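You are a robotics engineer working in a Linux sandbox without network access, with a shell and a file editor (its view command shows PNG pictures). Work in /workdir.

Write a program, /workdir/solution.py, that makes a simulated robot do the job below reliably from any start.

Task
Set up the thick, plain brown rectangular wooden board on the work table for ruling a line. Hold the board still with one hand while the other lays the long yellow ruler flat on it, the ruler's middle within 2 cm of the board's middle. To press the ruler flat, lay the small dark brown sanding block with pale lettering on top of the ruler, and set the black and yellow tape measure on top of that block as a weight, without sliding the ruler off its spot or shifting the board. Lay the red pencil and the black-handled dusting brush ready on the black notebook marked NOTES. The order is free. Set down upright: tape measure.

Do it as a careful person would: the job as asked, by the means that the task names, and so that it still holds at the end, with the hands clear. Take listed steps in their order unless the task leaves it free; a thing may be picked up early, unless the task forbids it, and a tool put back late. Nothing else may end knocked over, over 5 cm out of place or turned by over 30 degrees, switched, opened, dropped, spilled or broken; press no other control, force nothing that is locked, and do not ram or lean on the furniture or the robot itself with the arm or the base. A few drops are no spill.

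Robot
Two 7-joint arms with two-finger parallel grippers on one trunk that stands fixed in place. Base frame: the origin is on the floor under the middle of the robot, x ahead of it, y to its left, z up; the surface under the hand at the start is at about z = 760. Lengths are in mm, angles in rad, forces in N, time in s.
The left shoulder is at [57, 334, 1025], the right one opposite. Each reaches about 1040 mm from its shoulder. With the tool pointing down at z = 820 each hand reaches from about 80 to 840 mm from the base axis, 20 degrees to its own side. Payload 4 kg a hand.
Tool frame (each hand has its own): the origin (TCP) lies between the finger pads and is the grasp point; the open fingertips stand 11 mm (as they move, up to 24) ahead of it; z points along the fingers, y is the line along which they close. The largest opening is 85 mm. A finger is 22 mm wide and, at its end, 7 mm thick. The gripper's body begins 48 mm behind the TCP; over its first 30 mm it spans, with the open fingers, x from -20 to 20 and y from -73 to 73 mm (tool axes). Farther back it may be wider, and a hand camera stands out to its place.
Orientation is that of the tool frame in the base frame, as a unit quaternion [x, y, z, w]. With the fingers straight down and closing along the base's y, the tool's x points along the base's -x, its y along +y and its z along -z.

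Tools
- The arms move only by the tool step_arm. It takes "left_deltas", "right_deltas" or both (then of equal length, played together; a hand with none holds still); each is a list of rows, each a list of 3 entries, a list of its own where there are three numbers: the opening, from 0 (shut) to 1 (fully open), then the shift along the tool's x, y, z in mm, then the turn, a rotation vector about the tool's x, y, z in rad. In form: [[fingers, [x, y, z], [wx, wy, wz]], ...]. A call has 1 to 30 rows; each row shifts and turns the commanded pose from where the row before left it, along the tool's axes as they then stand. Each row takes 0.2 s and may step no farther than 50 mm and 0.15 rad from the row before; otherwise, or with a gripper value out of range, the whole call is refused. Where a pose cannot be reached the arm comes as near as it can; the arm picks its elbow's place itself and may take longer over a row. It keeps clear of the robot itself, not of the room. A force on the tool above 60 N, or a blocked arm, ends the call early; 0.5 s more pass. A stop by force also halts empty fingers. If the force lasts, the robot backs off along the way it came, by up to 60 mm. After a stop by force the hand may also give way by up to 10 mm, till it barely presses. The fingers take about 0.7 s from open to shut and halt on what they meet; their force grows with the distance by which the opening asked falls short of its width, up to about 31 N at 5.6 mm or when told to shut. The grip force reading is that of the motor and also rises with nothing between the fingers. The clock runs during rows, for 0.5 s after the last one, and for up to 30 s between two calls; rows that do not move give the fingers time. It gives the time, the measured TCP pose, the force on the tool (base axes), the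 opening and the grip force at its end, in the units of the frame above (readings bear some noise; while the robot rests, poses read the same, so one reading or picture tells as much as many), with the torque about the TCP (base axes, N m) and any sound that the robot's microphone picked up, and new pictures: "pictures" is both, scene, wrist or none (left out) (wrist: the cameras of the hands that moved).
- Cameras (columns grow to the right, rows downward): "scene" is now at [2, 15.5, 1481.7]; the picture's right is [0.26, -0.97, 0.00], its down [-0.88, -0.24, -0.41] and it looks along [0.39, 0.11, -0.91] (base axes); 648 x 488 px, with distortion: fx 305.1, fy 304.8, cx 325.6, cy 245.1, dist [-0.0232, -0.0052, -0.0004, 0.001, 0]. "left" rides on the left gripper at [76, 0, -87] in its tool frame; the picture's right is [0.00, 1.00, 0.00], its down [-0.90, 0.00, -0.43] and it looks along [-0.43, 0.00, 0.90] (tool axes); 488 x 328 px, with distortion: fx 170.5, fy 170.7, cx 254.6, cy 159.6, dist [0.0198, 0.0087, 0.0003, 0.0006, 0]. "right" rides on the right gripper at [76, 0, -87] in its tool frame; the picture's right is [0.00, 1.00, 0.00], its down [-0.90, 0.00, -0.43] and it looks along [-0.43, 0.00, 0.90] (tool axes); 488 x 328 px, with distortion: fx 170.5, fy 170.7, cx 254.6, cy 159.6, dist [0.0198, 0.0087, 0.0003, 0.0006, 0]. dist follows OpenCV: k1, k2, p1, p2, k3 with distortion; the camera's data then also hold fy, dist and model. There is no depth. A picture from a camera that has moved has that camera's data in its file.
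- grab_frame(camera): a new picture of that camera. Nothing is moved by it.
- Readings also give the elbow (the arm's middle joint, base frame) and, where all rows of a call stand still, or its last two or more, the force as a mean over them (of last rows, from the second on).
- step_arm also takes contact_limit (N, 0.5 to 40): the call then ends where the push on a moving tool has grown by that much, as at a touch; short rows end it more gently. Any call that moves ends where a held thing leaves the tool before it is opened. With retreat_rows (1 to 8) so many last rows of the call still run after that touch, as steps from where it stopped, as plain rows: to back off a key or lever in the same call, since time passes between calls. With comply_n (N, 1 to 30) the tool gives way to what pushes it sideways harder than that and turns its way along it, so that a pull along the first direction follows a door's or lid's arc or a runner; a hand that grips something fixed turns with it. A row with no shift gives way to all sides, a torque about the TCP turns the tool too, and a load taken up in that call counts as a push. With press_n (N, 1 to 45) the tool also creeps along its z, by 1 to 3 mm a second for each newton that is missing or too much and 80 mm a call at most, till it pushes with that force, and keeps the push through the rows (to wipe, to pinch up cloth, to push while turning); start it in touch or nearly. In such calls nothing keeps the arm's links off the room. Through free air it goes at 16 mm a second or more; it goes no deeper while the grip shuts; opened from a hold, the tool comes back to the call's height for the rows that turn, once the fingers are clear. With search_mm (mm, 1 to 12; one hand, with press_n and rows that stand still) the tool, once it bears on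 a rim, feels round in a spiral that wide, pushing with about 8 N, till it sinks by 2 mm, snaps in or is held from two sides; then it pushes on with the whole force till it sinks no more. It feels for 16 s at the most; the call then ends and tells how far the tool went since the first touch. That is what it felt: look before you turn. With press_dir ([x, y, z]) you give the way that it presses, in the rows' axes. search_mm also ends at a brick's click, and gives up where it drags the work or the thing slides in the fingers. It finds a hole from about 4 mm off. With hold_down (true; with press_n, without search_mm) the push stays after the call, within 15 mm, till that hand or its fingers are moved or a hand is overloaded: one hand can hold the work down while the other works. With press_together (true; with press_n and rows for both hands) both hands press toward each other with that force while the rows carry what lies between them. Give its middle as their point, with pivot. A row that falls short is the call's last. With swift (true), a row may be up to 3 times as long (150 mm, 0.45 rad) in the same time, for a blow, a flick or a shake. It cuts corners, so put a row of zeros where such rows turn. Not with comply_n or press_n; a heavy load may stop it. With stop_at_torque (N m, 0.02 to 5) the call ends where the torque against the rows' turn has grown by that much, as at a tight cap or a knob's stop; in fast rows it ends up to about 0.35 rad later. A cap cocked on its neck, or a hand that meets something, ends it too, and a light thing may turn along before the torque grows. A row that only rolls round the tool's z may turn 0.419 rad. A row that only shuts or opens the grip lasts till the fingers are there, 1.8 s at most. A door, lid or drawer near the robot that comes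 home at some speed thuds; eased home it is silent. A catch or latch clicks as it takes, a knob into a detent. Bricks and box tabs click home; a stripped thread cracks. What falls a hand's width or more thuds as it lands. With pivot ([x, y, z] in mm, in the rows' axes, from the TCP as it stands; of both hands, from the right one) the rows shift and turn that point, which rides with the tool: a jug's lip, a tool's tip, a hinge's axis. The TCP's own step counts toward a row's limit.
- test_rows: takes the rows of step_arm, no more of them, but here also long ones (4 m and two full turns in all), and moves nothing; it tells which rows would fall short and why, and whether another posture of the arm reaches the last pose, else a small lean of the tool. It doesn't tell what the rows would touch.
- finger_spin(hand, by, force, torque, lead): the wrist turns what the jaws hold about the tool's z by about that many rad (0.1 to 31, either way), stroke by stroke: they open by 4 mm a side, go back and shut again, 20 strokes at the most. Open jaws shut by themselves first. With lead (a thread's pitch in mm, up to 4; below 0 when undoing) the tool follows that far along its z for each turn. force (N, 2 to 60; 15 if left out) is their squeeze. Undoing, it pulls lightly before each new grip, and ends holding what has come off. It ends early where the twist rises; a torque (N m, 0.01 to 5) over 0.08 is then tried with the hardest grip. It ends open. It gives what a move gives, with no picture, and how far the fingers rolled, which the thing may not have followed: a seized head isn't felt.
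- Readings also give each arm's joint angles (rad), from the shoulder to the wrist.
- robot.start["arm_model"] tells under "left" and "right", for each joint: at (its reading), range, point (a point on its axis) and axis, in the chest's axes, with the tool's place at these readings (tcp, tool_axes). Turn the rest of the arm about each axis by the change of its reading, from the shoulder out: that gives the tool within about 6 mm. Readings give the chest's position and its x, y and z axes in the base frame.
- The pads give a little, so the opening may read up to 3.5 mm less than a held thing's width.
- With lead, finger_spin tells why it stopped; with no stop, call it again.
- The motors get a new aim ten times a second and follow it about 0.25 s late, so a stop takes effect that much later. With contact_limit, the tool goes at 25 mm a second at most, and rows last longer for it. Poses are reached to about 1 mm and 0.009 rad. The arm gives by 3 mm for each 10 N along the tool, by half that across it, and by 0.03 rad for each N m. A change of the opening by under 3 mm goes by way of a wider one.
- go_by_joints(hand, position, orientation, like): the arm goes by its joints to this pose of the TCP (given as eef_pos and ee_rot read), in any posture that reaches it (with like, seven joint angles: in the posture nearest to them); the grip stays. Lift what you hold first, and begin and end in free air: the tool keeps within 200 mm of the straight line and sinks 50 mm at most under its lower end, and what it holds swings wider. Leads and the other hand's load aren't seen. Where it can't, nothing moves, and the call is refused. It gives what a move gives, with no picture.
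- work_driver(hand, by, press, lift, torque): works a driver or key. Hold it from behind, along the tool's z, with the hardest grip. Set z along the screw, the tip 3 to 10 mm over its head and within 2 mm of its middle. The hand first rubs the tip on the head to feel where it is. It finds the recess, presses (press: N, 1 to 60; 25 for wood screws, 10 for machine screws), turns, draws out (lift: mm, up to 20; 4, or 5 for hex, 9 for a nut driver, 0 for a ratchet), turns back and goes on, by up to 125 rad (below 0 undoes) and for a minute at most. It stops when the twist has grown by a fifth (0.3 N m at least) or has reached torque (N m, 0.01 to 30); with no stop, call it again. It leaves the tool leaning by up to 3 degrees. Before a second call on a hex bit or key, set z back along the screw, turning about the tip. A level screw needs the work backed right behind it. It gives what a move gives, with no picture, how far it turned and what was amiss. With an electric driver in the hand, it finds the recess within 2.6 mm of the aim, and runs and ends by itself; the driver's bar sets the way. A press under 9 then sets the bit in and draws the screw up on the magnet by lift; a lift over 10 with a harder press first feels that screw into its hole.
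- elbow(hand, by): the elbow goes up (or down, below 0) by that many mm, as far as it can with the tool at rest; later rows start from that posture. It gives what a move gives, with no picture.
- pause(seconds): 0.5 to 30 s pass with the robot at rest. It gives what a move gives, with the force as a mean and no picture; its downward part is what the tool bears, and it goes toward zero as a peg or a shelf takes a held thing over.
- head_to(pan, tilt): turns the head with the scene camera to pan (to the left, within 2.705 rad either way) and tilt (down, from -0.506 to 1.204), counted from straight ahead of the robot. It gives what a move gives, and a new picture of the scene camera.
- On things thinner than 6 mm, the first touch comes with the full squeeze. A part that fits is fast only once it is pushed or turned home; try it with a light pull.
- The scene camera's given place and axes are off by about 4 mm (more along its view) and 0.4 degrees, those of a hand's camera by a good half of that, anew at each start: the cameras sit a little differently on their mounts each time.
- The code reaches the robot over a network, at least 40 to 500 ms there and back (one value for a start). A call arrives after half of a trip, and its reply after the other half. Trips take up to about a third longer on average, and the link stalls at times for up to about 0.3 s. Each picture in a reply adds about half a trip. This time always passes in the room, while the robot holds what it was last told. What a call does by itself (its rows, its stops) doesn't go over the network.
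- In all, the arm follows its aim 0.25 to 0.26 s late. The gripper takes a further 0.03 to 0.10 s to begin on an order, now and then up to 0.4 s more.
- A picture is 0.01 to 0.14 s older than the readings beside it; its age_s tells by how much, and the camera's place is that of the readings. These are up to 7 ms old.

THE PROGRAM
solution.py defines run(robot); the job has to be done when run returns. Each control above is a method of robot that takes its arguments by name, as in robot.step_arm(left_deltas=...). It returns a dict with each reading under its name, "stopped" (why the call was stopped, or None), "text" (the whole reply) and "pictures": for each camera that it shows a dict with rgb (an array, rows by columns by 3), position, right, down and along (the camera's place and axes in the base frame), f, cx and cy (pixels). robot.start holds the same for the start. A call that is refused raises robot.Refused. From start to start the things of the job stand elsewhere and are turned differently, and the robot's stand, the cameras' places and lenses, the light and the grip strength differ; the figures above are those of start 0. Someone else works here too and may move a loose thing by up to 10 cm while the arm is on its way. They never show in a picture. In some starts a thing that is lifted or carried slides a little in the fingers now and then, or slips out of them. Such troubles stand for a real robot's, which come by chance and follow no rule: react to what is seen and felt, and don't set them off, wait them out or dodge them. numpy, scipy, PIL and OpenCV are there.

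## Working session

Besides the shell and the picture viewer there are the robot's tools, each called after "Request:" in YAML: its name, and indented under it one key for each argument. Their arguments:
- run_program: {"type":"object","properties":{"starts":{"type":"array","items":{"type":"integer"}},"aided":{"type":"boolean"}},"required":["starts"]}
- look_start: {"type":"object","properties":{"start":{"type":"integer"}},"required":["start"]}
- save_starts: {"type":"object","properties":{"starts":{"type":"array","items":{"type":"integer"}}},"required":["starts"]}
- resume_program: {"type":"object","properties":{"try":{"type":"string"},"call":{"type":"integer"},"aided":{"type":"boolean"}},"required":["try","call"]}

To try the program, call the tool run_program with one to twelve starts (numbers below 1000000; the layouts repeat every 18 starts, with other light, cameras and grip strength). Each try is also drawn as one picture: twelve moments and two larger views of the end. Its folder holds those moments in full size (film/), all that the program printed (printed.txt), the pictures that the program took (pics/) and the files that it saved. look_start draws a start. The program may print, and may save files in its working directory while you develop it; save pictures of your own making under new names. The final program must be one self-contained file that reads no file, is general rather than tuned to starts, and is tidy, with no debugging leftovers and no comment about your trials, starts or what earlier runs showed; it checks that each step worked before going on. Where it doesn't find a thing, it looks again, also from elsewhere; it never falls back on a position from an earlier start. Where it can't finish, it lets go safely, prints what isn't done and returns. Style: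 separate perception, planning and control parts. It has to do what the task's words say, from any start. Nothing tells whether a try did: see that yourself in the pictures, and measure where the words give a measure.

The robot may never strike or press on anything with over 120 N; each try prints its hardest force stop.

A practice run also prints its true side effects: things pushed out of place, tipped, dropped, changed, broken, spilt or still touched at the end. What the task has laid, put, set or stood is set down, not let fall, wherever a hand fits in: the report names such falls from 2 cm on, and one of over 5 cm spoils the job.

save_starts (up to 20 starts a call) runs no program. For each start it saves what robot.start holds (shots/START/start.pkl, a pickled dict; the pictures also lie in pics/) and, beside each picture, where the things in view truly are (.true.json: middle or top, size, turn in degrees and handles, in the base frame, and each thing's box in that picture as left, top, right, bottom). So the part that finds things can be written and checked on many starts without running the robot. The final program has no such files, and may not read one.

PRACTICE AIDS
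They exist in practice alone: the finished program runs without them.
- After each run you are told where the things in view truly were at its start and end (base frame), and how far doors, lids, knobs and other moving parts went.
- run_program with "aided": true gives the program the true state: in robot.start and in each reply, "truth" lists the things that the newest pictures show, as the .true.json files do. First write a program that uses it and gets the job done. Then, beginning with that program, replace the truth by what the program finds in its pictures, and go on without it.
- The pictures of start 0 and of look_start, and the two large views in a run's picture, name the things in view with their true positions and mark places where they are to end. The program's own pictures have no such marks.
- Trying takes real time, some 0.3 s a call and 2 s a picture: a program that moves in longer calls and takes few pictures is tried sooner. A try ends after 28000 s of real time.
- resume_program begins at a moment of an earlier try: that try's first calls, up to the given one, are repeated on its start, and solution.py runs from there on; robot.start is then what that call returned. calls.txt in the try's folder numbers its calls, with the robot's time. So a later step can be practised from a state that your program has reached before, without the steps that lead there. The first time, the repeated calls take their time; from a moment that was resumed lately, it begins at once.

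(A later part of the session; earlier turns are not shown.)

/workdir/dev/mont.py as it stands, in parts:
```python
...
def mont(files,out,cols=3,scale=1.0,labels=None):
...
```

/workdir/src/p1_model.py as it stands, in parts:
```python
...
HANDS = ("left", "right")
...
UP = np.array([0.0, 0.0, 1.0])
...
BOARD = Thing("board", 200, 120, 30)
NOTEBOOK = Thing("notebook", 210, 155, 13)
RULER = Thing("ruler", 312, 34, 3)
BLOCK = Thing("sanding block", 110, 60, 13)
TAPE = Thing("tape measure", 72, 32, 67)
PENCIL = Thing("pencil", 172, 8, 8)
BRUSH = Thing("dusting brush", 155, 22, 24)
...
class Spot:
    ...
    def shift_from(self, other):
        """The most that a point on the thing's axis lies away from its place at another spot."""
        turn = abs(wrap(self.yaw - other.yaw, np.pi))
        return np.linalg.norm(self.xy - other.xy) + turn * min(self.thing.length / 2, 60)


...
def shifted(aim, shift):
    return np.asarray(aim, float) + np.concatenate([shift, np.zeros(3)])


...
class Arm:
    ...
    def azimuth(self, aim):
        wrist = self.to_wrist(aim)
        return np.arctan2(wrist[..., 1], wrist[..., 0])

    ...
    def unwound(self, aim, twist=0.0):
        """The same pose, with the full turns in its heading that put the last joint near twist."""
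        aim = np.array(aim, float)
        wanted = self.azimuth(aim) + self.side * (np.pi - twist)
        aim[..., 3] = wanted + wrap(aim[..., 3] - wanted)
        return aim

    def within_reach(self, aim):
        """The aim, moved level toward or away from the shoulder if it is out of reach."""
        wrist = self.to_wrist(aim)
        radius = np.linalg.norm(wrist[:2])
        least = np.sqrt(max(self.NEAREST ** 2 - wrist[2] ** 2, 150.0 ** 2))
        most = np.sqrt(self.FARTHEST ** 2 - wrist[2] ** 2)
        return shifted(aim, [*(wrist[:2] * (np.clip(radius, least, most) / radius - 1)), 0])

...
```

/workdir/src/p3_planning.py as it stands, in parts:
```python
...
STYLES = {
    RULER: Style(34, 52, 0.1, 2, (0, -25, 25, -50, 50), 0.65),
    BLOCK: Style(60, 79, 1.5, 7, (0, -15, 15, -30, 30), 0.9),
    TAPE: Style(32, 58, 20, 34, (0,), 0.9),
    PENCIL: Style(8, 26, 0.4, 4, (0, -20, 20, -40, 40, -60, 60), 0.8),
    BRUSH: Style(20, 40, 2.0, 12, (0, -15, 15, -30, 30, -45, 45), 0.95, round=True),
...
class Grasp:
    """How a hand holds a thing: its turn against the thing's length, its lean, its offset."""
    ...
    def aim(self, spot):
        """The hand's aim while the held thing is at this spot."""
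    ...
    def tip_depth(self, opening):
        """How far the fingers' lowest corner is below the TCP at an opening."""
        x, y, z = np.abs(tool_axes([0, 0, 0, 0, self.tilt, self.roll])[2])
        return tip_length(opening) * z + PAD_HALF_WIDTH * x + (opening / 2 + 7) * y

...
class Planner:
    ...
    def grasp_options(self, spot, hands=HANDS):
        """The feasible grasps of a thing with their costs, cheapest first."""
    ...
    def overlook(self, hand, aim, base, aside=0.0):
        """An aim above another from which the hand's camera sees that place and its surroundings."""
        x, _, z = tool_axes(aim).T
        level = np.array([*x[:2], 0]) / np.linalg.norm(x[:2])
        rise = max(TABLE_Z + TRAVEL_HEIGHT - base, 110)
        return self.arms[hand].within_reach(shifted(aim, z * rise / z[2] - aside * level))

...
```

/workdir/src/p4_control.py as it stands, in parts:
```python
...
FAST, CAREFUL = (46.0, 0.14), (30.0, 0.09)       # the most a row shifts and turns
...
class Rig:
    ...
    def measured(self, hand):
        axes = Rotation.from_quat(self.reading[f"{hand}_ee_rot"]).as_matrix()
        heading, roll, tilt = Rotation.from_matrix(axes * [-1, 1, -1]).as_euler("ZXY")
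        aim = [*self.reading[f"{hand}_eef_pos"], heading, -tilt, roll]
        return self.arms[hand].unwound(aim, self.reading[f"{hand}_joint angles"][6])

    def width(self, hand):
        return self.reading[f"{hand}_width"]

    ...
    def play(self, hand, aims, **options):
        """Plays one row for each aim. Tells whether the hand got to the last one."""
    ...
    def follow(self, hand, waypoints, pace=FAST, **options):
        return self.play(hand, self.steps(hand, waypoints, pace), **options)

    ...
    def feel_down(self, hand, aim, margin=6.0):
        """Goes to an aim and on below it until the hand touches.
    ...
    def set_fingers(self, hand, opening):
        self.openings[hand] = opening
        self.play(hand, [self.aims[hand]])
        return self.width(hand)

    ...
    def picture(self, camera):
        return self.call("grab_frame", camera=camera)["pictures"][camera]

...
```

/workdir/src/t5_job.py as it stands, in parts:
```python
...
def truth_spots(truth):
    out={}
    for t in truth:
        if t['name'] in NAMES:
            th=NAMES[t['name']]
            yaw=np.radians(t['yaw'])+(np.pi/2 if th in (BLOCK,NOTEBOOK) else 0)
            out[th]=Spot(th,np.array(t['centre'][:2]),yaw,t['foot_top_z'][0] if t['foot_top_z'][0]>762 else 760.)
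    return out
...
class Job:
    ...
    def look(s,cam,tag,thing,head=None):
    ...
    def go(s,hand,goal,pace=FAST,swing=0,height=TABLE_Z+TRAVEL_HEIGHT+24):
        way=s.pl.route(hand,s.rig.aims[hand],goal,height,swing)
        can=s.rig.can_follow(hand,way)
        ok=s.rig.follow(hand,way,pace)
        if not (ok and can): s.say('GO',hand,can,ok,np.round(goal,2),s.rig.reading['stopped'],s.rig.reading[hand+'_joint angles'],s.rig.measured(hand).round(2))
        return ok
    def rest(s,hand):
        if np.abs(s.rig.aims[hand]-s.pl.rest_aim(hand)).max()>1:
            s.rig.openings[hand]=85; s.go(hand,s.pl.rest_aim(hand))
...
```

```bash
cd /workdir; cat shots/14/pics/000_scene.true.json | head -c 5000; echo; python3 -c "
import pickle
s=pickle.load(open('shots/14/start.pkl','rb'))
print(s.keys()); print(s['text'][:3000])"
```

```text
{"time_s": 0.0, "things": [{"name": "ruler", "centre": [430.0, 577.0, 761.0], "size": [312.0, 34.0, 3.0], "yaw": -90.0, "tilt": 0, "foot_top_z": [760.0, 763.0], "box": [118, 171, 224, 204]}, {"name": "mahogany blank", "centre": [380.0, 80.0, 775.0], "size": [200.0, 120.0, 30.0], "yaw": -90.0, "tilt": 0, "foot_top_z": [760.0, 790.0], "box": [294, 209, 385, 273]}, {"name": "sanding block", "centre": [835.0, -330.0, 766.0], "size": [60.0, 110.0, 13.0], "yaw": -86.0, "tilt": 0, "foot_top_z": [760.0, 773.0], "box": [498, 134, 522, 160]}, {"name": "tape measure", "centre": [416.0, 261.0, 793.0], "size": [72.0, 32.0, 67.0], "yaw": -180.0, "tilt": 1, "foot_top_z": [760.0, 827.0], "box": [264, 194, 285, 228]}, {"name": "pencil", "centre": [267.0, 153.0, 764.0], "size": [172.0, 8.0, 8.0], "yaw": -99.0, "tilt": 0, "foot_top_z": [760.0, 768.0], "box": [266, 262, 333, 291]}, {"name": "notebook", "centre": [365.0, -170.0, 766.0], "size": [155.0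, 210.0, 13.0], "yaw": 39.0, "tilt": 0, "foot_top_z": [760.0, 773.0], "box": [386, 230, 494, 317]}, {"name": "dusting brush", "centre": [697.0, 107.0, 771.0], "size": [155.0, 24.0, 24.0], "yaw": -15.0, "tilt": 1, "foot_top_z": [759.0, 784.0], "box": [341, 128, 369, 167]}, {"name": "wrench case lid", "centre": [670.0, 307.0, 765.0], "handles": [[628.0, 307.0, 776.0]], "moves": "turns", "axis": [0.0, -1.0, 0.0], "pivot": [714.0, 307.0, 777.0], "now": 180.0, "shut_open": [0.0, 180.0], "box": [262, 125, 315, 157]}, {"name": "long hex key", "centre": [685.0, 283.0, 766.0], "size": [64.0, 20.0, 4.0], "yaw": -67.0, "tilt": 1, "foot_top_z": [763.0, 769.0], "box": [288, 136, 309, 143]}, {"name": "guitar pick", "centre": [669.0, 314.0, 764.0], "size": [26.0, 31.0, 1.0], "yaw": -85.0, "tilt": 0, "foot_top_z": [763.0, 765.0], "box": [284, 138, 291, 146]}, {"name": "oil spray button", "centre": [711.0, -200.0, 877.0], "handles": [[711.0, -200.0, 888.0]], "moves": "slides", "axis": [0.0, 0.0, -1.0], "now": -0.0, "shut_open": [0.0, 5.0]}, {"name": "microfibre cloth", "centre": [641.0, -144.0, 778.0], "corners": [[729.0, -158.0, 777.0], [692.0, -93.0, 786.0], [571.0, -85.0, 793.0], [587.0, -217.0, 763.0]], "top_z": 814.0, "own_corners": [[571.0, -85.0, 793.0], [587.0, -217.0, 763.0], [729.0, -158.0, 777.0], [692.0, -93.0, 786.0]], "lies_open": 0.43, "box": [417, 155, 475, 202]}, {"name": "long hex bit", "centre": [725.0, 280.0, 783.0], "size": [54.0, 3.0, 4.0], "yaw": -90.0, "tilt": 30, "foot_top_z": [780.0, 786.0]}, {"name": "long hex bit", "centre": [733.0, 280.0, 783.0], "size": [54.0, 3.0, 4.0], "yaw": -90.0, "tilt": 30, "foot_top_z": [780.0, 786.0]}, {"name": "sanitiser lid", "centre": [653.0, 424.0, 781.0], "handles": [[739.0, 424.0, 775.0]], "moves": "turns", "axis": [0.0, -1.0,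 0.0], "pivot": [565.0, 424.0, 765.0], "now": -0.0, "shut_open": [0.0, 100.0], "box": [225, 112, 272, 162]}, {"name": "long hex bit", "centre": [741.0, 280.0, 783.0], "size": [54.0, 3.0, 4.0], "yaw": -90.0, "tilt": 30, "foot_top_z": [780.0, 786.0]}]}
dict_keys(['stopped', 'text', 'clock', 'left_eef_pos', 'left_ee_rot', 'left_contact_force', 'left_torque', 'left_width', 'left_grasp_force', 'left_joint angles', 'left_elbow', 'right_eef_pos', 'right_ee_rot', 'right_contact_force', 'right_torque', 'right_width', 'right_grasp_force', 'right_joint angles', 'right_elbow', 'chest position', 'chest axes', 'head pan, tilt', 'pictures', 'arm_model'])
clock: 0.0
left_eef_pos: [487.9, 239.4, 1011.6]
left_ee_rot: [0.0, 1.0, 0.0, 0.0]
left_contact_force: [0.5, 0.0, -0.2]
left_torque: [0.0, -0.01, 0.01]
left_width: 85.2
left_grasp_force: 0.1
left_joint angles: [-0.173, 0.393, -0.548, 1.545, 0.211, 1.264, 2.737]
left_elbow: [215.3, 362.4, 1416.5]
right_eef_pos: [446.1, -111.7, 1044.6]
right_ee_rot: [0.0, 1.0, 0.0, 0.0]
right_contact_force: [-0.6, -0.6, 0.7]
right_torque: [0.0, -0.04, -0.03]
right_width: 85.4
right_grasp_force: 0.0
right_joint angles: [0.127, 0.387, -0.569, 1.445, 0.209, 1.37, 2.436]
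right_elbow: [217.1, -316.5, 1415.5]
chest position: [-0.1, -0.1, 1024.9]
chest axes: [[1.0, 0.0, 0.0], [0.0, 1.0, 0.0], [0.0, 0.0, 1.0]]
head pan, tilt: [0.26, 1.094]
```

```bash
cd /workdir; cat > src/x_ruler.py <<'EOF'

def run(robot):
    job=Job(robot); s=job; rig=s.rig; hand='left'
    s.rest('right'); s.look('scene','survey',None,head=(0.15,0.95))
    def ruler():
        return [t for t in rig.reading['truth'] if t['name']=='ruler'][0]
    first=True
    home=s.spots[RULER]
    SLOW=(15,0.04)
    for tips,ask,op,pace,turn,roll in [(-2,0,44,CAREFUL,0,0),(-2,0,44,SLOW,0.25,0),(-2,0,44,CAREFUL,0.25,0),(-2,0,44,FAST,0,0),(-2,0,52,CAREFUL,0,0),(-5,0,44,CAREFUL,0.25,0),(-2,0,44,CAREFUL,0.25,0.03),(-2,0,44,CAREFUL,0.25,-0.03),(-2,30,44,CAREFUL,0.25,0),(-5,0,44,FAST,0.25,0)]:
        spot=truth_spots(rig.reading['truth'])[RULER]
        g=Grasp(hand,RULER,0 if np.sin(spot.yaw)<0 else np.pi,0,roll,0); aim=rig.arms[hand].unwound(g.aim(spot))
        rig.openings[hand]=op
        if first:
            s.go(hand,shifted(aim,40*UP))
        rig.follow(hand,[shifted(aim,14*UP)])
        rise=g.tip_depth(34)-g.tip_depth(op)
        t=rig.feel_down(hand,shifted(aim,-(0.1+rise)*UP),margin=2)
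        z0=rig.measured(hand)[2]
        rig.play(hand,[shifted(rig.aims[hand],(tips+rise)*UP)])
        w=rig.set_fingers(hand,ask); z1=rig.measured(hand)[2]; f=rig.reading[hand+'_contact_force']; gf=rig.reading[hand+'_grasp_force']
        if first: rig.picture(hand); first=False
        a=shifted(rig.arms[hand].unwound(g.aim(home)),10*UP); n=0; ws=[]
        ok=rig.follow(hand,[shifted(aim,10*UP),a],SLOW); t0=rig.reading['clock']
        while ok and n<2:
            b=a+[40,-40,0,turn,0,0]; c=a+[20,40,25,-turn,0,0]
            ok=rig.follow(hand,[b,c,a,b,c,a,b,c,a],pace) and rig.width(hand)>31; n+=ok; ws.append((rig.width(hand),ruler()['tilt'],float(round(ruler()['centre'][2]-g.spot(rig.measured(hand)).base-2,1))))
        print(tips,ask,op,pace,turn,roll,'touch',round(t,2),z0,z1,'w',w,gf,f[2],'held',n,round(rig.reading['clock']-t0,1),ws)
        if ok: rig.feel_down(hand,shifted(a,-10*UP),margin=2)
        rig.set_fingers(hand,44); rig.follow(hand,[shifted(rig.aims[hand],12*UP)])
EOF
cat src/p1_model.py src/p3_planning.py src/p4_control.py src/t5_job.py src/x_ruler.py > solution.py
```

```text
(no output)
```

Request:
run_program:
  starts: [14]
  aided: true

```text
start 14: the program ran to its end; ended at 213 s after 108 calls; force stops 0; side effects: none; picture: runs/009_start14/film.png
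truly, at the start (base frame, mm): ruler middle [430.0, 577.0, 761.0], turned -90.0 degrees; mahogany blank middle [380.0, 80.0, 775.0], turned -90.0 degrees; sanding block middle [835.0, -330.0, 766.0], turned -86.0 degrees; tape measure middle [416.0, 261.0, 793.0], turned -180.0 degrees; pencil middle [267.0, 153.0, 764.0], turned -99.0 degrees; notebook middle [365.0, -170.0, 766.0], turned 39.0 degrees; dusting brush middle [697.0, 107.0, 771.0], turned -15.0 degrees; wrench case lid middle [670.0, 307.0, 765.0], turned to 180.0 degrees (shut 0.0, open 180.0); long hex key middle [685.0, 283.0, 766.0], turned -67.0 degrees; guitar pick middle [669.0, 314.0, 764.0], turned -85.0 degrees; oil spray button middle [711.0, -200.0, 877.0], slid to -0.0 (shut 0.0, open 5.0); microfibre cloth middle [641.0, -144.0, 778.0], its own corners [[571.0, -85.0, 793.0], [587.0, -217.0, 763.0], [729.0, -158.0, 777.0], [692.0, -93.0, 786.0]], 43% lying open; long hex bit middle [725.0, 280.0, 783.0], turned -90.0 degrees; long hex bit middle [733.0, 280.0, 783.0], turned -90.0 degrees; sanitiser lid middle [653.0, 424.0, 781.0], turned to -0.0 degrees (shut 0.0, open 100.0); long hex bit middle [741.0, 280.0, 783.0], turned -90.0 degrees
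truly, at the end (base frame, mm): ruler middle [453.0, 556.0, 761.0], turned -82.0 degrees; mahogany blank middle [380.0, 80.0, 775.0], turned -90.0 degrees; sanding block middle [835.0, -330.0, 766.0], turned -86.0 degrees; tape measure middle [416.0, 261.0, 793.0], turned -180.0 degrees; pencil middle [267.0, 153.0, 764.0], turned -99.0 degrees; notebook middle [365.0, -170.0, 766.0], turned 39.0 degrees; dusting brush middle [697.0, 107.0, 771.0], turned -15.0 degrees; winder chuck middle [654.0, 496.0, 785.0], turned to -0.0 degrees (shut 0.0, open 360.0); grey table runner middle [637.0, 470.0, 761.0], turned -93.0 degrees; string winder middle [726.0, 540.0, 784.0], turned 78.0 degrees; sanitiser lid middle [653.0, 424.0, 781.0], turned to -0.0 degrees (shut 0.0, open 100.0); sanitiser box middle [657.0, 424.0, 765.0], turned -90.0 degrees; winder trigger middle [722.0, 531.0, 783.0], slid to -0.0 (shut 0.0, open 4.0); sanitiser start button middle [682.0, 426.0, 787.0], slid to -0.0 (shut 0.0, open 1.0); bench tuner middle [560.0, 925.0, 777.0], turned -82.0 degrees; bit screwdriver middle [776.0, 626.0, 771.0], turned -66.0 degrees
truly, parts that move: wrench case lid turns from 0 (shut) to 180 (open) degrees: 180 at the start, 180 to 180 on the way, 180 at the end; oil spray button slides from 0 (shut) to 5 (open) mm: -0 at the start, -0 to -0 on the way, -0 at the end; sanitiser lid turns from 0 (shut) to 100 (open) degrees: -0 at the start, -0 to -0 on the way, -0 at the end; sanitiser start button slides from 0 (shut) to 1 (open) mm: -0 at the start, -0 to -0 on the way, -0 at the end; winder chuck turns from 0 (shut) to 360 (open) degrees: -0 at the start, -0 to -0 on the way, -0 at the end; winder trigger slides from 0 (shut) to 4 (open) mm: -0 at the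 start, -0 to -0 on the way, -0 at the end
-2 0 44 (30.0, 0.09) 0 0 touch 0.06 781.9 783.3 w 33.8 19.8 5.0 held 2 10.0 [(33.8, 0, -0.3), (33.8, 0, -1.0)]
-2 0 44 (15, 0.04) 0.25 0 touch 0.16 782.0 783.1 w 34.1 20.1 5.1 held 2 35.9 [(34.1, 0, -0.3), (34.1, 0, 0.1)]
-2 0 44 (30.0, 0.09) 0.25 0 touch 0.16 782.0 783.3 w 33.9 19.4 4.5 held 1 14.9 [(33.9, 1, -0.7), (0.0, 0, -10.7)]
-2 0 44 (46.0, 0.14) 0 0 touch -0.04 781.8 783.3 w 34.0 19.3 3.8 held 0 1.2 [(0.2, 0, -11.8)]
-2 0 52 (30.0, 0.09) 0 0 touch 0.24 780.6 783.3 w 34.0 19.6 3.7 held 0 3.8 [(0.0, 0, -14.6)]
-5 0 44 (30.0, 0.09) 0.25 0 touch 0.16 782.0 783.3 w 34.3 19.3 8.5 held 0 4.1 [(0.3, 0, -13.9)]
-2 0 44 (30.0, 0.09) 0.25 0.03 touch -0.1 782.6 786.4 w 0.3 10.3 9.8 held 0 0.0 []
-2 0 44 (30.0, 0.09) 0.25 -0.03 touch 0.0 782.7 786.5 w 0.0 9.9 8.3 held 0 0.0 []
-2 30 44 (30.0, 0.09) 0.25 0 touch 0.16 782.0 783.2 w 34.0 10.3 3.9 held 0 1.0 [(29.5, 0, -11.1)]
-5 0 44 (46.0, 0.14) 0.25 0 touch 0.46 782.3 783.3 w 34.1 19.8 8.7 held 0 3.7 [(0.0, 0, -29.7)]
```

```bash
cd /workdir; cat dev/cam.py dev/mont.py; python3 - <<'EOF'
import pickle,glob
for f in sorted(glob.glob('runs/*/log.pkl')):
    try:
        L=pickle.load(open(f,'rb'))
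        print(f,len(L),type(L[0]))
    except Exception as e: print(f,'ERR',e)
L=pickle.load(open('runs/006_start1/log.pkl','rb'))
print([(t[0],t[1],list(t[2]['pictures'])) for t in L])
p=L[1][2]['pictures']['scene']; print({k:(v if k!='rgb' else v.shape) for k,v in p.items()})
EOF
```

```text
import numpy as np, cv2
def project(pic,P):
    d=np.asarray(P,float)-pic['position']; z=d@np.array(pic['along']); x=d@np.array(pic['right'])/z; y=d@np.array(pic['down'])/z
    k1,k2,p1,p2,k3=pic['dist']; r2=x*x+y*y; g=1+r2*(k1+r2*(k2+r2*k3))
    return np.stack([pic['f']*(x*g+2*p1*x*y+p2*(r2+2*x*x))+pic['cx'],pic['fy']*(y*g+p1*(r2+2*y*y)+2*p2*x*y)+pic['cy']],-1)
def plane(pic,o,u,v,ur,vr,res):
    U,V=np.meshgrid(np.arange(ur[0],ur[1],res),np.arange(vr[0],vr[1],res))
    px=project(pic,np.array(o)+U[...,None]*np.array(u)+V[...,None]*np.array(v)).astype(np.float32)
    im=cv2.remap(pic['rgb'],px[...,0],px[...,1],cv2.INTER_CUBIC)[...,::-1].copy()
    return im
def grid(im,ur,vr,res,step=20):
    for a in range(int(np.ceil(ur[0]/step))*step,ur[1],step):
        c=int((a-ur[0])/res); im[::4,c]=(0,255,0); cv2.putText(im,str(a),(c-8,10),0,0.33,(0,255,255))
    for a in range(int(np.ceil(vr[0]/step))*step,vr[1],step):
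        c=int((a-vr[0])/res); im[c,::4]=(0,255,0); cv2.putText(im,str(a),(0,c),0,0.33,(0,255,255))
    return im
import sys,cv2,numpy as np,os
def mont(files,out,cols=3,scale=1.0,labels=None):
    ims=[]
    for i,f in enumerate(files):
        im=cv2.imread(f) if isinstance(f,str) else f.copy()
        if scale!=1: im=cv2.resize(im,None,fx=scale,fy=scale,interpolation=cv2.INTER_CUBIC if scale>1 else cv2.INTER_AREA)
        lab=labels[i] if labels else (os.path.basename(f)[:-4] if isinstance(f,str) else '')
        cv2.putText(im,lab,(3,im.shape[0]-6),0,0.45,(0,255,0),1)
        ims.append(im)
    h=max(i.shape[0] for i in ims); w=max(i.shape[1] for i in ims)
    rows=(len(ims)+cols-1)//cols
    M=np.zeros((rows*h,cols*w,3),np.uint8)
    for i,im in enumerate(ims): M[i//cols*h:i//cols*h+im.shape[0],i%cols*w:i%cols*w+im.shape[1]]=im
    cv2.imwrite(out,M)
if __name__=='__main__':
    mont(sys.argv[4:],sys.argv[1],int(sys.argv[2]),float(sys.argv[3]))
runs/004_start0/log.pkl 11 <class 'dict'>
runs/005_start0/log.pkl 65 <class 'tuple'>
runs/005_start8/log.pkl 58 <class 'tuple'>
runs/006_start0/log.pkl 41 <class 'tuple'>
runs/006_start1/log.pkl 41 <class 'tuple'>
runs/006_start2/log.pkl 50 <class 'tuple'>
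runs/006_start4/log.pkl 72 <class 'tuple'>
[('start', None, ['scene', 'right', 'left']), ('survey', None, ['scene']), ('hover', 'pencil', ['right']), ('low', 'pencil', ['right']), ('grip', 'pencil', ['right']), ('lift', 'pencil', ['right']), ('over', 'pencil', ['right']), ('near', 'pencil', ['right']), ('placed', 'pencil', ['right']), ('hover', 'dusting brush', ['left']), ('low', 'dusting brush', ['left']), ('grip', 'dusting brush', ['left']), ('lift', 'dusting brush', ['left']), ('over', 'dusting brush', ['left']), ('near', 'dusting brush', ['left']), ('placed', 'dusting brush', ['left']), ('hover', 'ruler', ['left']), ('low', 'ruler', ['left']), ('grip', 'ruler', ['left']), ('lift', 'ruler', ['left']), ('holdlook', 'board', ['right']), ('over', 'ruler', ['left']), ('over', 'ruler', ['scene']), ('over', 'ruler', ['right']), ('near', 'ruler', ['left']), ('placed', 'ruler', ['left']), ('hover', 'sanding block', ['right']), ('low', 'sanding block', ['right']), ('grip', 'sanding block', ['right']), ('lift', 'sanding block', ['right']), ('over', 'sanding block', ['right']), ('near', 'sanding block', ['right']), ('placed', 'sanding block', ['right']), ('hover', 'tape measure', ['right']), ('low', 'tape measure', ['right']), ('grip', 'tape measure', ['right']), ('lift', 'tape measure', ['right']), ('over', 'tape measure', ['right']), ('near', 'tape measure', ['right']), ('placed', 'tape measure', ['right']), ('final', None, ['scene'])]
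{'position': array([  16.7,   11.1, 1495.2]), 'right': array([ 0.1509, -0.9885,  0.    ]), 'down': array([-0.8031, -0.1226, -0.5831]), 'along': array([ 0.5764,  0.088 , -0.8124]), 'f': 286.1, 'cx': 325.6, 'cy': 245.1, 'fy': 285.9, 'dist': array([-0.0232, -0.0052, -0.0004,  0.001 ,  0.    ]), 'model': 'radial', 'age_s': 0.016, 'rgb': (488, 648, 3)}
```

```bash
cd /workdir; python3 - <<'EOF'
import pickle,sys,cv2,numpy as np
sys.path.insert(0,'dev')
from mont import mont
L=pickle.load(open('runs/006_start1/log.pkl','rb'))
im=L[1][2]['pictures']['scene']['rgb'][...,::-1]
cv2.imwrite('view/a.png',cv2.resize(im,None,fx=2,fy=2,interpolation=cv2.INTER_CUBIC))
ims=[];labs=[]
for t in L:
    if t[0] in('hover','near','placed') :
        for c,p in t[2]['pictures'].items():
            ims.append(p['rgb'][...,::-1].copy()); labs.append(f'{t[0]} {t[1]}')
mont(ims,'view/b.png',3,1.0,labs)
EOF
```

```text
(no output)
```

View /workdir/view/a.png

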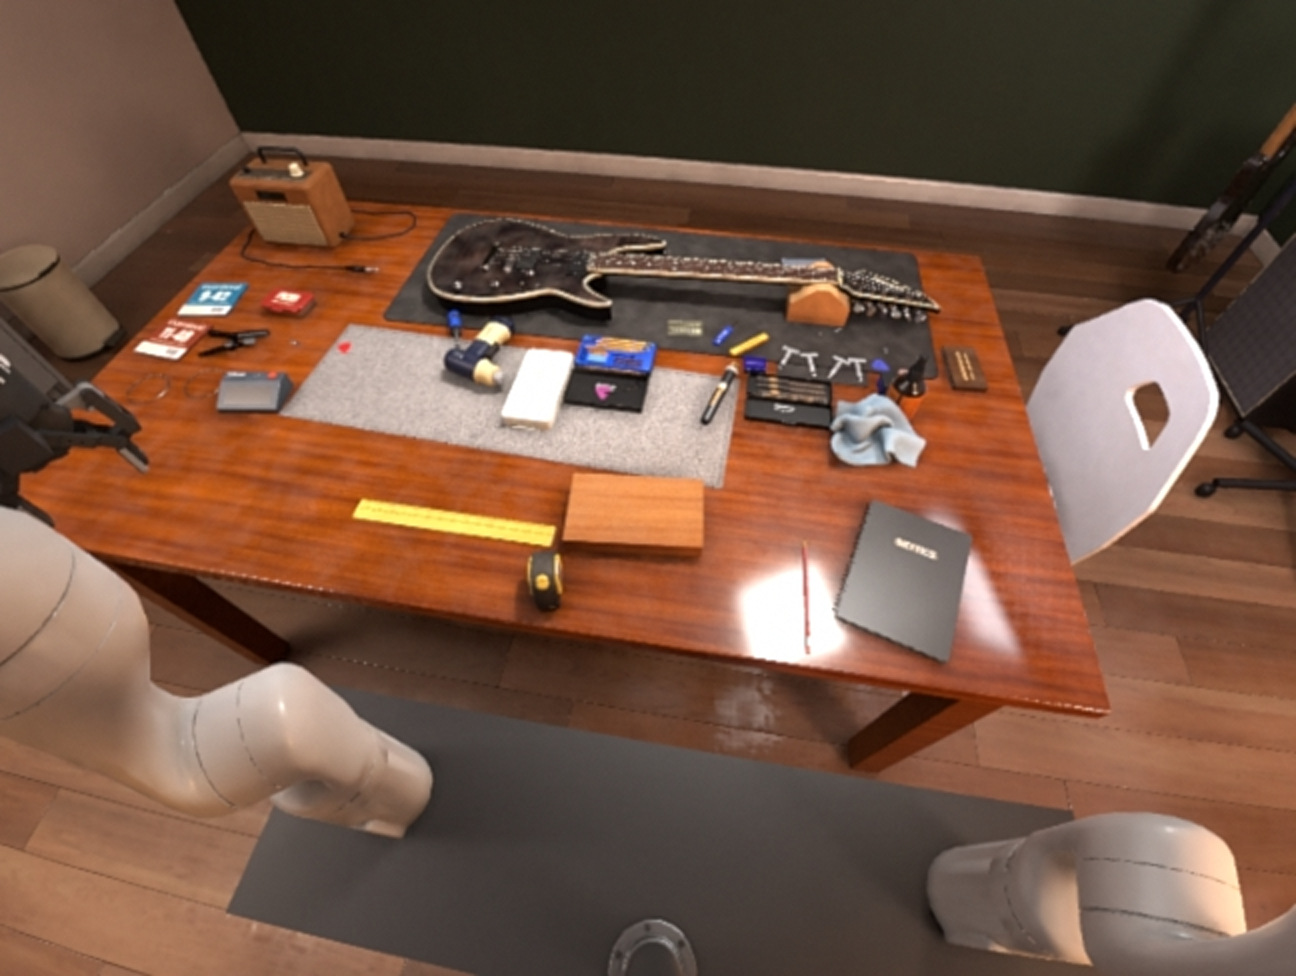

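View /workdir/view/b.png

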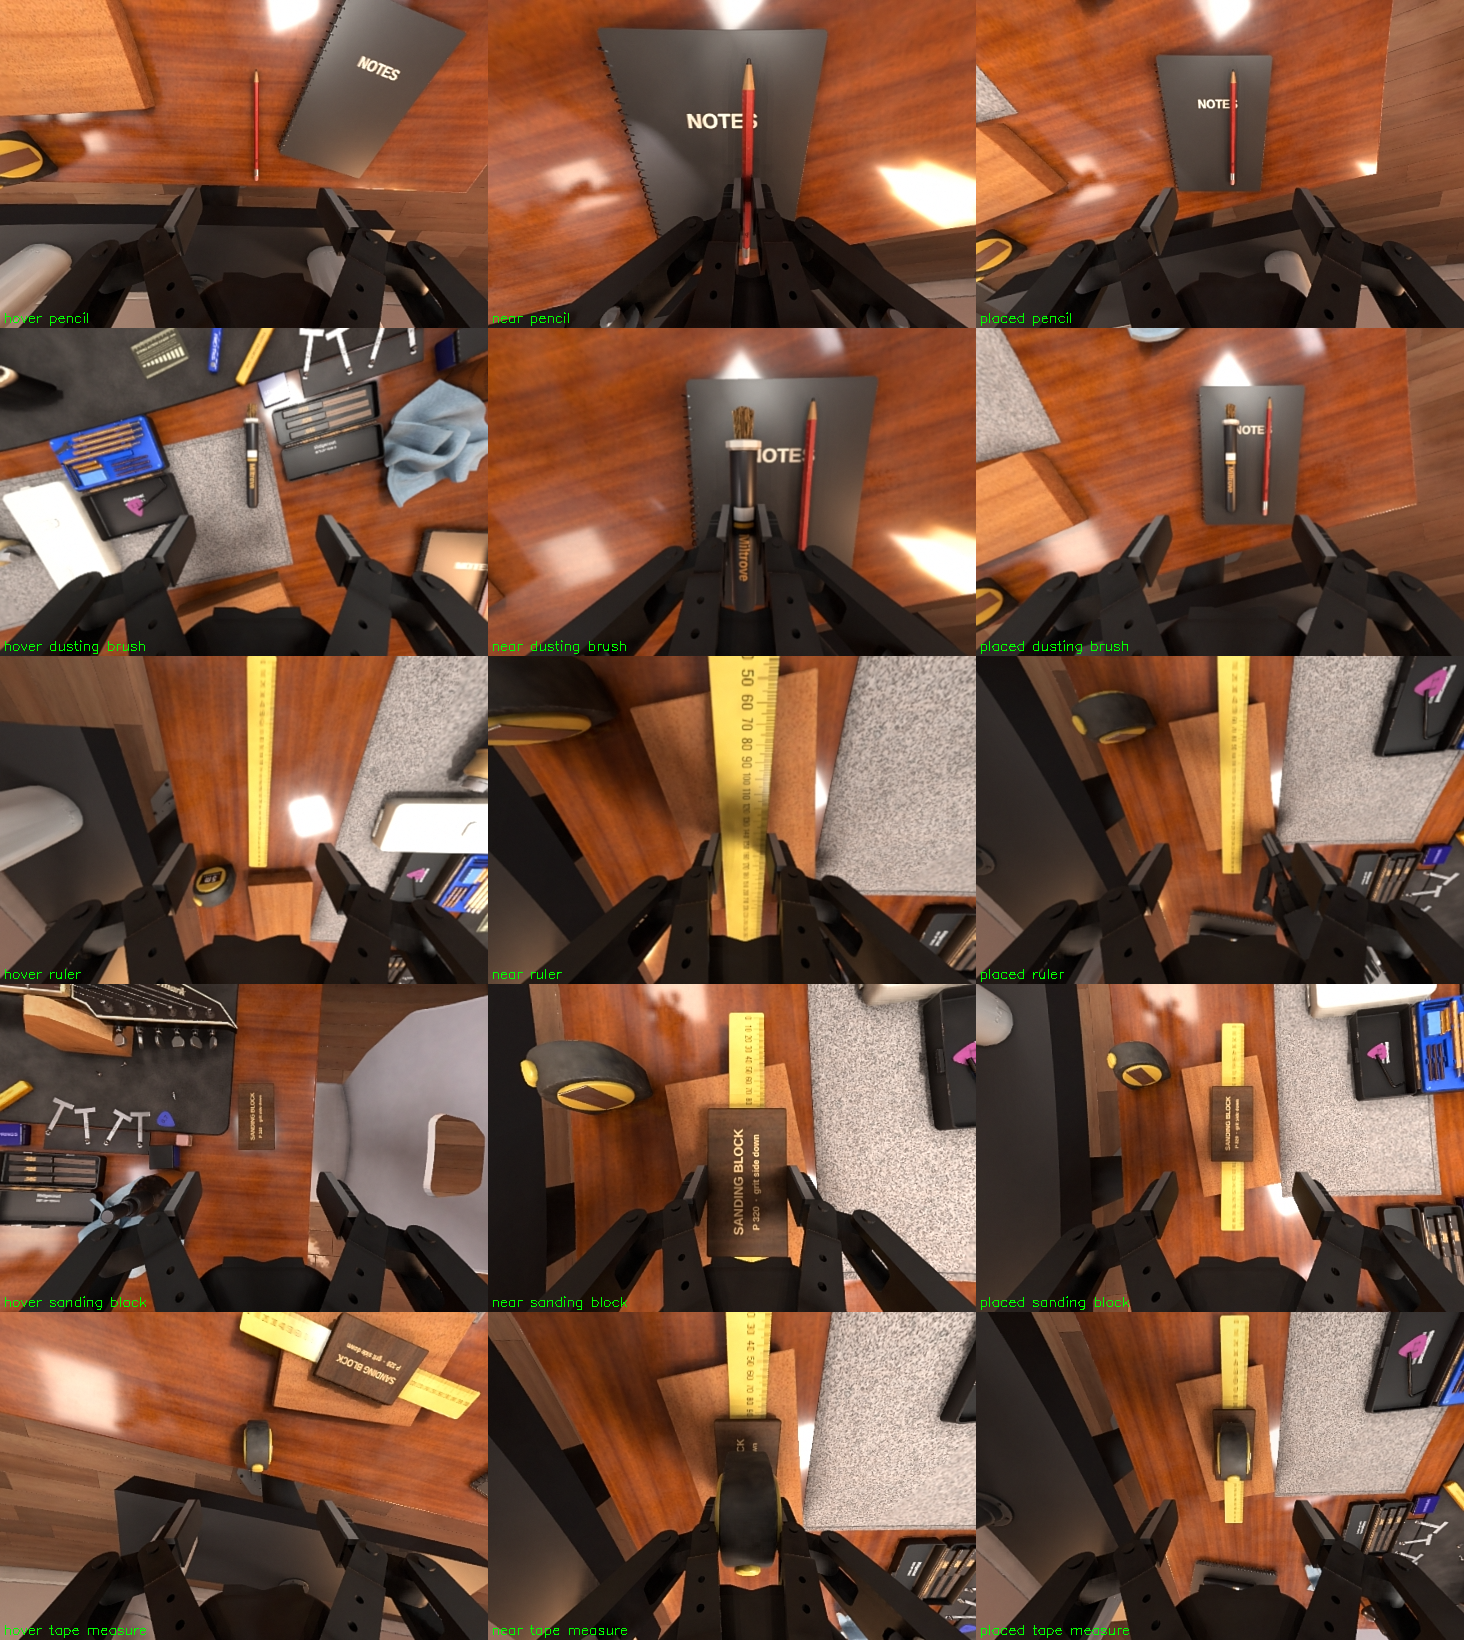

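Request:
save_starts:
  starts: [18,19,20,21,22,23,24,25,26,27,28,29,30,31,32,33,34,35,36,37]

```text
shots/18: start.pkl, pics/000_scene.true.json, pics/000_right.true.json, pics/000_left.true.json
shots/19: start.pkl, pics/000_scene.true.json, pics/000_right.true.json, pics/000_left.true.json
shots/20: start.pkl, pics/000_scene.true.json, pics/000_right.true.json, pics/000_left.true.json
shots/21: start.pkl, pics/000_scene.true.json, pics/000_right.true.json, pics/000_left.true.json
shots/22: start.pkl, pics/000_scene.true.json, pics/000_right.true.json, pics/000_left.true.json
shots/23: start.pkl, pics/000_scene.true.json, pics/000_right.true.json, pics/000_left.true.json
shots/24: start.pkl, pics/000_scene.true.json, pics/000_right.true.json, pics/000_left.true.json
shots/25: start.pkl, pics/000_scene.true.json, pics/000_right.true.json, pics/000_left.true.json
shots/26: start.pkl, pics/000_scene.true.json, pics/000_right.true.json, pics/000_left.true.json
shots/27: start.pkl, pics/000_scene.true.json, pics/000_right.true.json, pics/000_left.true.json
shots/28: start.pkl, pics/000_scene.true.json, pics/000_right.true.json, pics/000_left.true.json
shots/29: start.pkl, pics/000_scene.true.json, pics/000_right.true.json, pics/000_left.true.json
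shots/30: start.pkl, pics/000_scene.true.json, pics/000_right.true.json, pics/000_left.true.json
shots/31: start.pkl, pics/000_scene.true.json, pics/000_right.true.json, pics/000_left.true.json
shots/32: start.pkl, pics/000_scene.true.json, pics/000_right.true.json, pics/000_left.true.json
shots/33: start.pkl, pics/000_scene.true.json, pics/000_right.true.json, pics/000_left.true.json
shots/34: start.pkl, pics/000_scene.true.json, pics/000_right.true.json, pics/000_left.true.json
shots/35: start.pkl, pics/000_scene.true.json, pics/000_right.true.json, pics/000_left.true.json
shots/36: start.pkl, pics/000_scene.true.json, pics/000_right.true.json, pics/000_left.true.json
shots/37: start.pkl, pics/000_scene.true.json, pics/000_right.true.json, pics/000_left.true.json
```

```bash
cd /workdir; python3 - <<'EOF'
import pickle,sys,cv2,numpy as np,json
sys.path.insert(0,'dev')
from mont import mont
for k in (0,18,36,1,19,37,8,26):
    t=json.load(open(f'shots/{k}/pics/000_scene.true.json'))['things']
    print(k,[(x['name'][:6],x['centre'][:2],x['yaw']) for x in t if x['name'] in('ruler','mahogany blank','sanding block','tape measure','pencil','notebook','dusting brush')])
ims=[cv2.imread(f'shots/{k}/pics/000_scene.png')[60:380,100:620] for k in range(18,38)]
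mont(ims,'view/a.png',4,0.9,[str(k) for k in range(18,38)])
EOF
```

```text
0 [('ruler', [226.0, 494.0], -90.0), ('mahoga', [309.0, 138.0], -85.0), ('sandin', [785.0, -280.0], -86.0), ('tape m', [368.0, 338.0], -111.0), ('pencil', [403.0, -4.0], -169.0), ('notebo', [362.0, -157.0], 61.0), ('dustin', [647.0, 157.0], -15.0)]
18 [('ruler', [226.0, 494.0], -90.0), ('mahoga', [309.0, 138.0], -85.0), ('sandin', [785.0, -280.0], -86.0), ('tape m', [368.0, 338.0], -111.0), ('pencil', [403.0, -4.0], -169.0), ('notebo', [362.0, -157.0], 61.0), ('dustin', [647.0, 157.0], -15.0)]
36 [('ruler', [226.0, 494.0], -90.0), ('mahoga', [309.0, 138.0], -85.0), ('sandin', [785.0, -280.0], -86.0), ('tape m', [368.0, 338.0], -111.0), ('pencil', [403.0, -4.0], -169.0), ('notebo', [362.0, -157.0], 61.0), ('dustin', [647.0, 157.0], -15.0)]
1 [('ruler', [418.0, 381.0], -90.0), ('mahoga', [469.0, 110.0], 96.0), ('sandin', [885.0, -430.0], -86.0), ('tape m', [338.0, 209.0], -166.0), ('pencil', [384.0, -145.0], 2.0), ('notebo', [434.0, -281.0], -107.0), ('dustin', [747.0, 7.0], -15.0)]
19 [('ruler', [418.0, 381.0], -90.0), ('mahoga', [469.0, 110.0], 96.0), ('sandin', [885.0, -430.0], -86.0), ('tape m', [338.0, 209.0], -166.0), ('pencil', [384.0, -145.0], 2.0), ('notebo', [434.0, -281.0], -107.0), ('dustin', [747.0, 7.0], -15.0)]
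37 [('ruler', [418.0, 381.0], -90.0), ('mahoga', [469.0, 110.0], 96.0), ('sandin', [885.0, -430.0], -86.0), ('tape m', [338.0, 209.0], -166.0), ('pencil', [384.0, -145.0], 2.0), ('notebo', [434.0, -281.0], -107.0), ('dustin', [747.0, 7.0], -15.0)]
8 [('ruler', [848.0, 497.0], -135.0), ('mahoga', [674.0, 152.0], -44.0), ('sandin', [746.0, -435.0], -131.0), ('tape m', [682.0, 312.0], 173.0), ('pencil', [566.0, 135.0], 139.0), ('notebo', [538.0, -40.0], 36.0), ('dustin', [958.0, -28.0], -60.0)]
26 [('ruler', [848.0, 497.0], -135.0), ('mahoga', [674.0, 152.0], -44.0), ('sandin', [746.0, -435.0], -131.0), ('tape m', [682.0, 312.0], 173.0), ('pencil', [566.0, 135.0], 139.0), ('notebo', [538.0, -40.0], 36.0), ('dustin', [958.0, -28.0], -60.0)]
```

View /workdir/view/a.png

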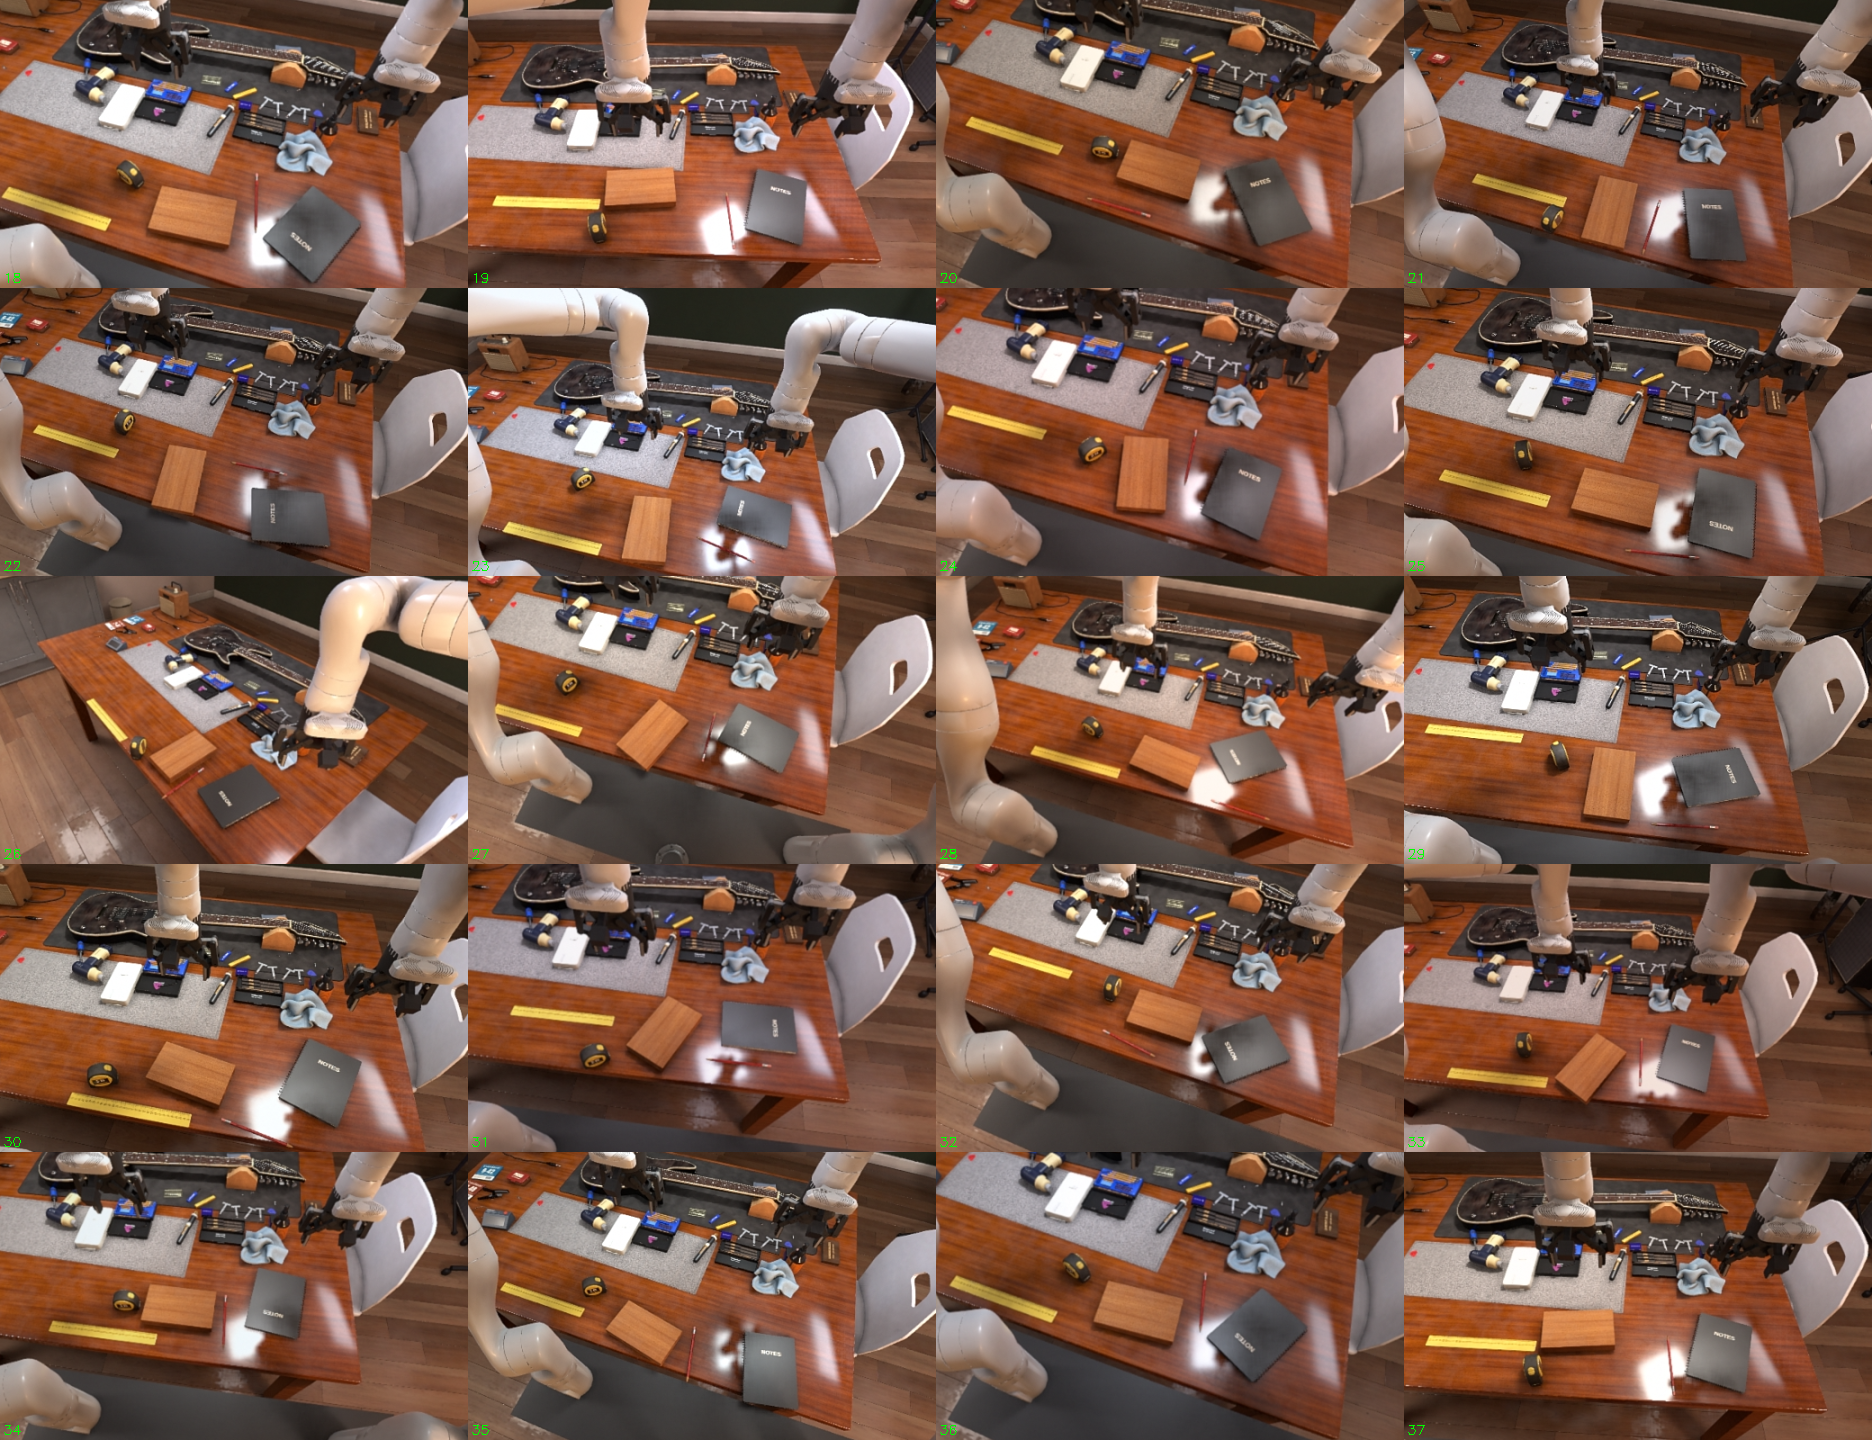

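```bash
cd /workdir; cat > src/x_collect.py <<'EOF'

def run(robot):
    job=Job(robot); s=job; rig=s.rig; s.say=lambda *a:None
    rng=np.random.default_rng(int(abs(robot.start['left_eef_pos'][0])*10+robot.start['pictures']['scene']['f']*7))
    try:
        for h in HANDS: s.rest(h)
        s.look('scene','survey',None,head=(0.15,0.95))
        s.look('scene','survey2',None,head=(-0.3,0.9))
        last=None
        for thing in (RULER,TAPE,BOARD,BRUSH,PENCIL,NOTEBOOK,BLOCK):
            spot=s.spots[thing]
            if thing in STYLES:
                g=s.pl.grasp_options(spot)[0][1]; hand=g.hand; aim=rig.arms[hand].unwound(g.aim(spot))
            else:
                hand='left' if thing is BOARD else 'right'
                aim=np.array([*spot.xy,spot.top+24,0,0,0]); aim[3]=rig.arms[hand].azimuth(aim)+np.pi+rng.uniform(-1.5,1.5); aim=rig.arms[hand].unwound(aim)
            if last and last!=hand: s.rest(last)
            last=hand
            over=s.pl.overlook(hand,aim,spot.base)
            off=np.zeros(6); off[:2]=rng.normal(0,15,2); off[3]=rng.normal(0,0.15)
            s.go(hand,rig.arms[hand].within_reach(over+off)); s.look(hand,'hover',thing)
            if thing in (PENCIL,BRUSH,TAPE,BLOCK):
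                low=rig.arms[hand].within_reach(shifted(g.aim(s.spots[thing]),(thing.height-STYLES[thing].tips+30)*UP))
                if s.spots[thing].shift_from(spot)<5:
                    rig.openings[hand]=STYLES[thing].opening
                    rig.follow(hand,[rig.arms[hand].unwound(low)]); s.look(hand,'low',thing)
                    rig.openings[hand]=85
    finally: pickle.dump(job.log,open('log.pkl','wb'))
EOF
cat src/p1_model.py src/p3_planning.py src/p4_control.py src/t5_job.py src/x_collect.py > solution.py
```

```text
(no output)
```

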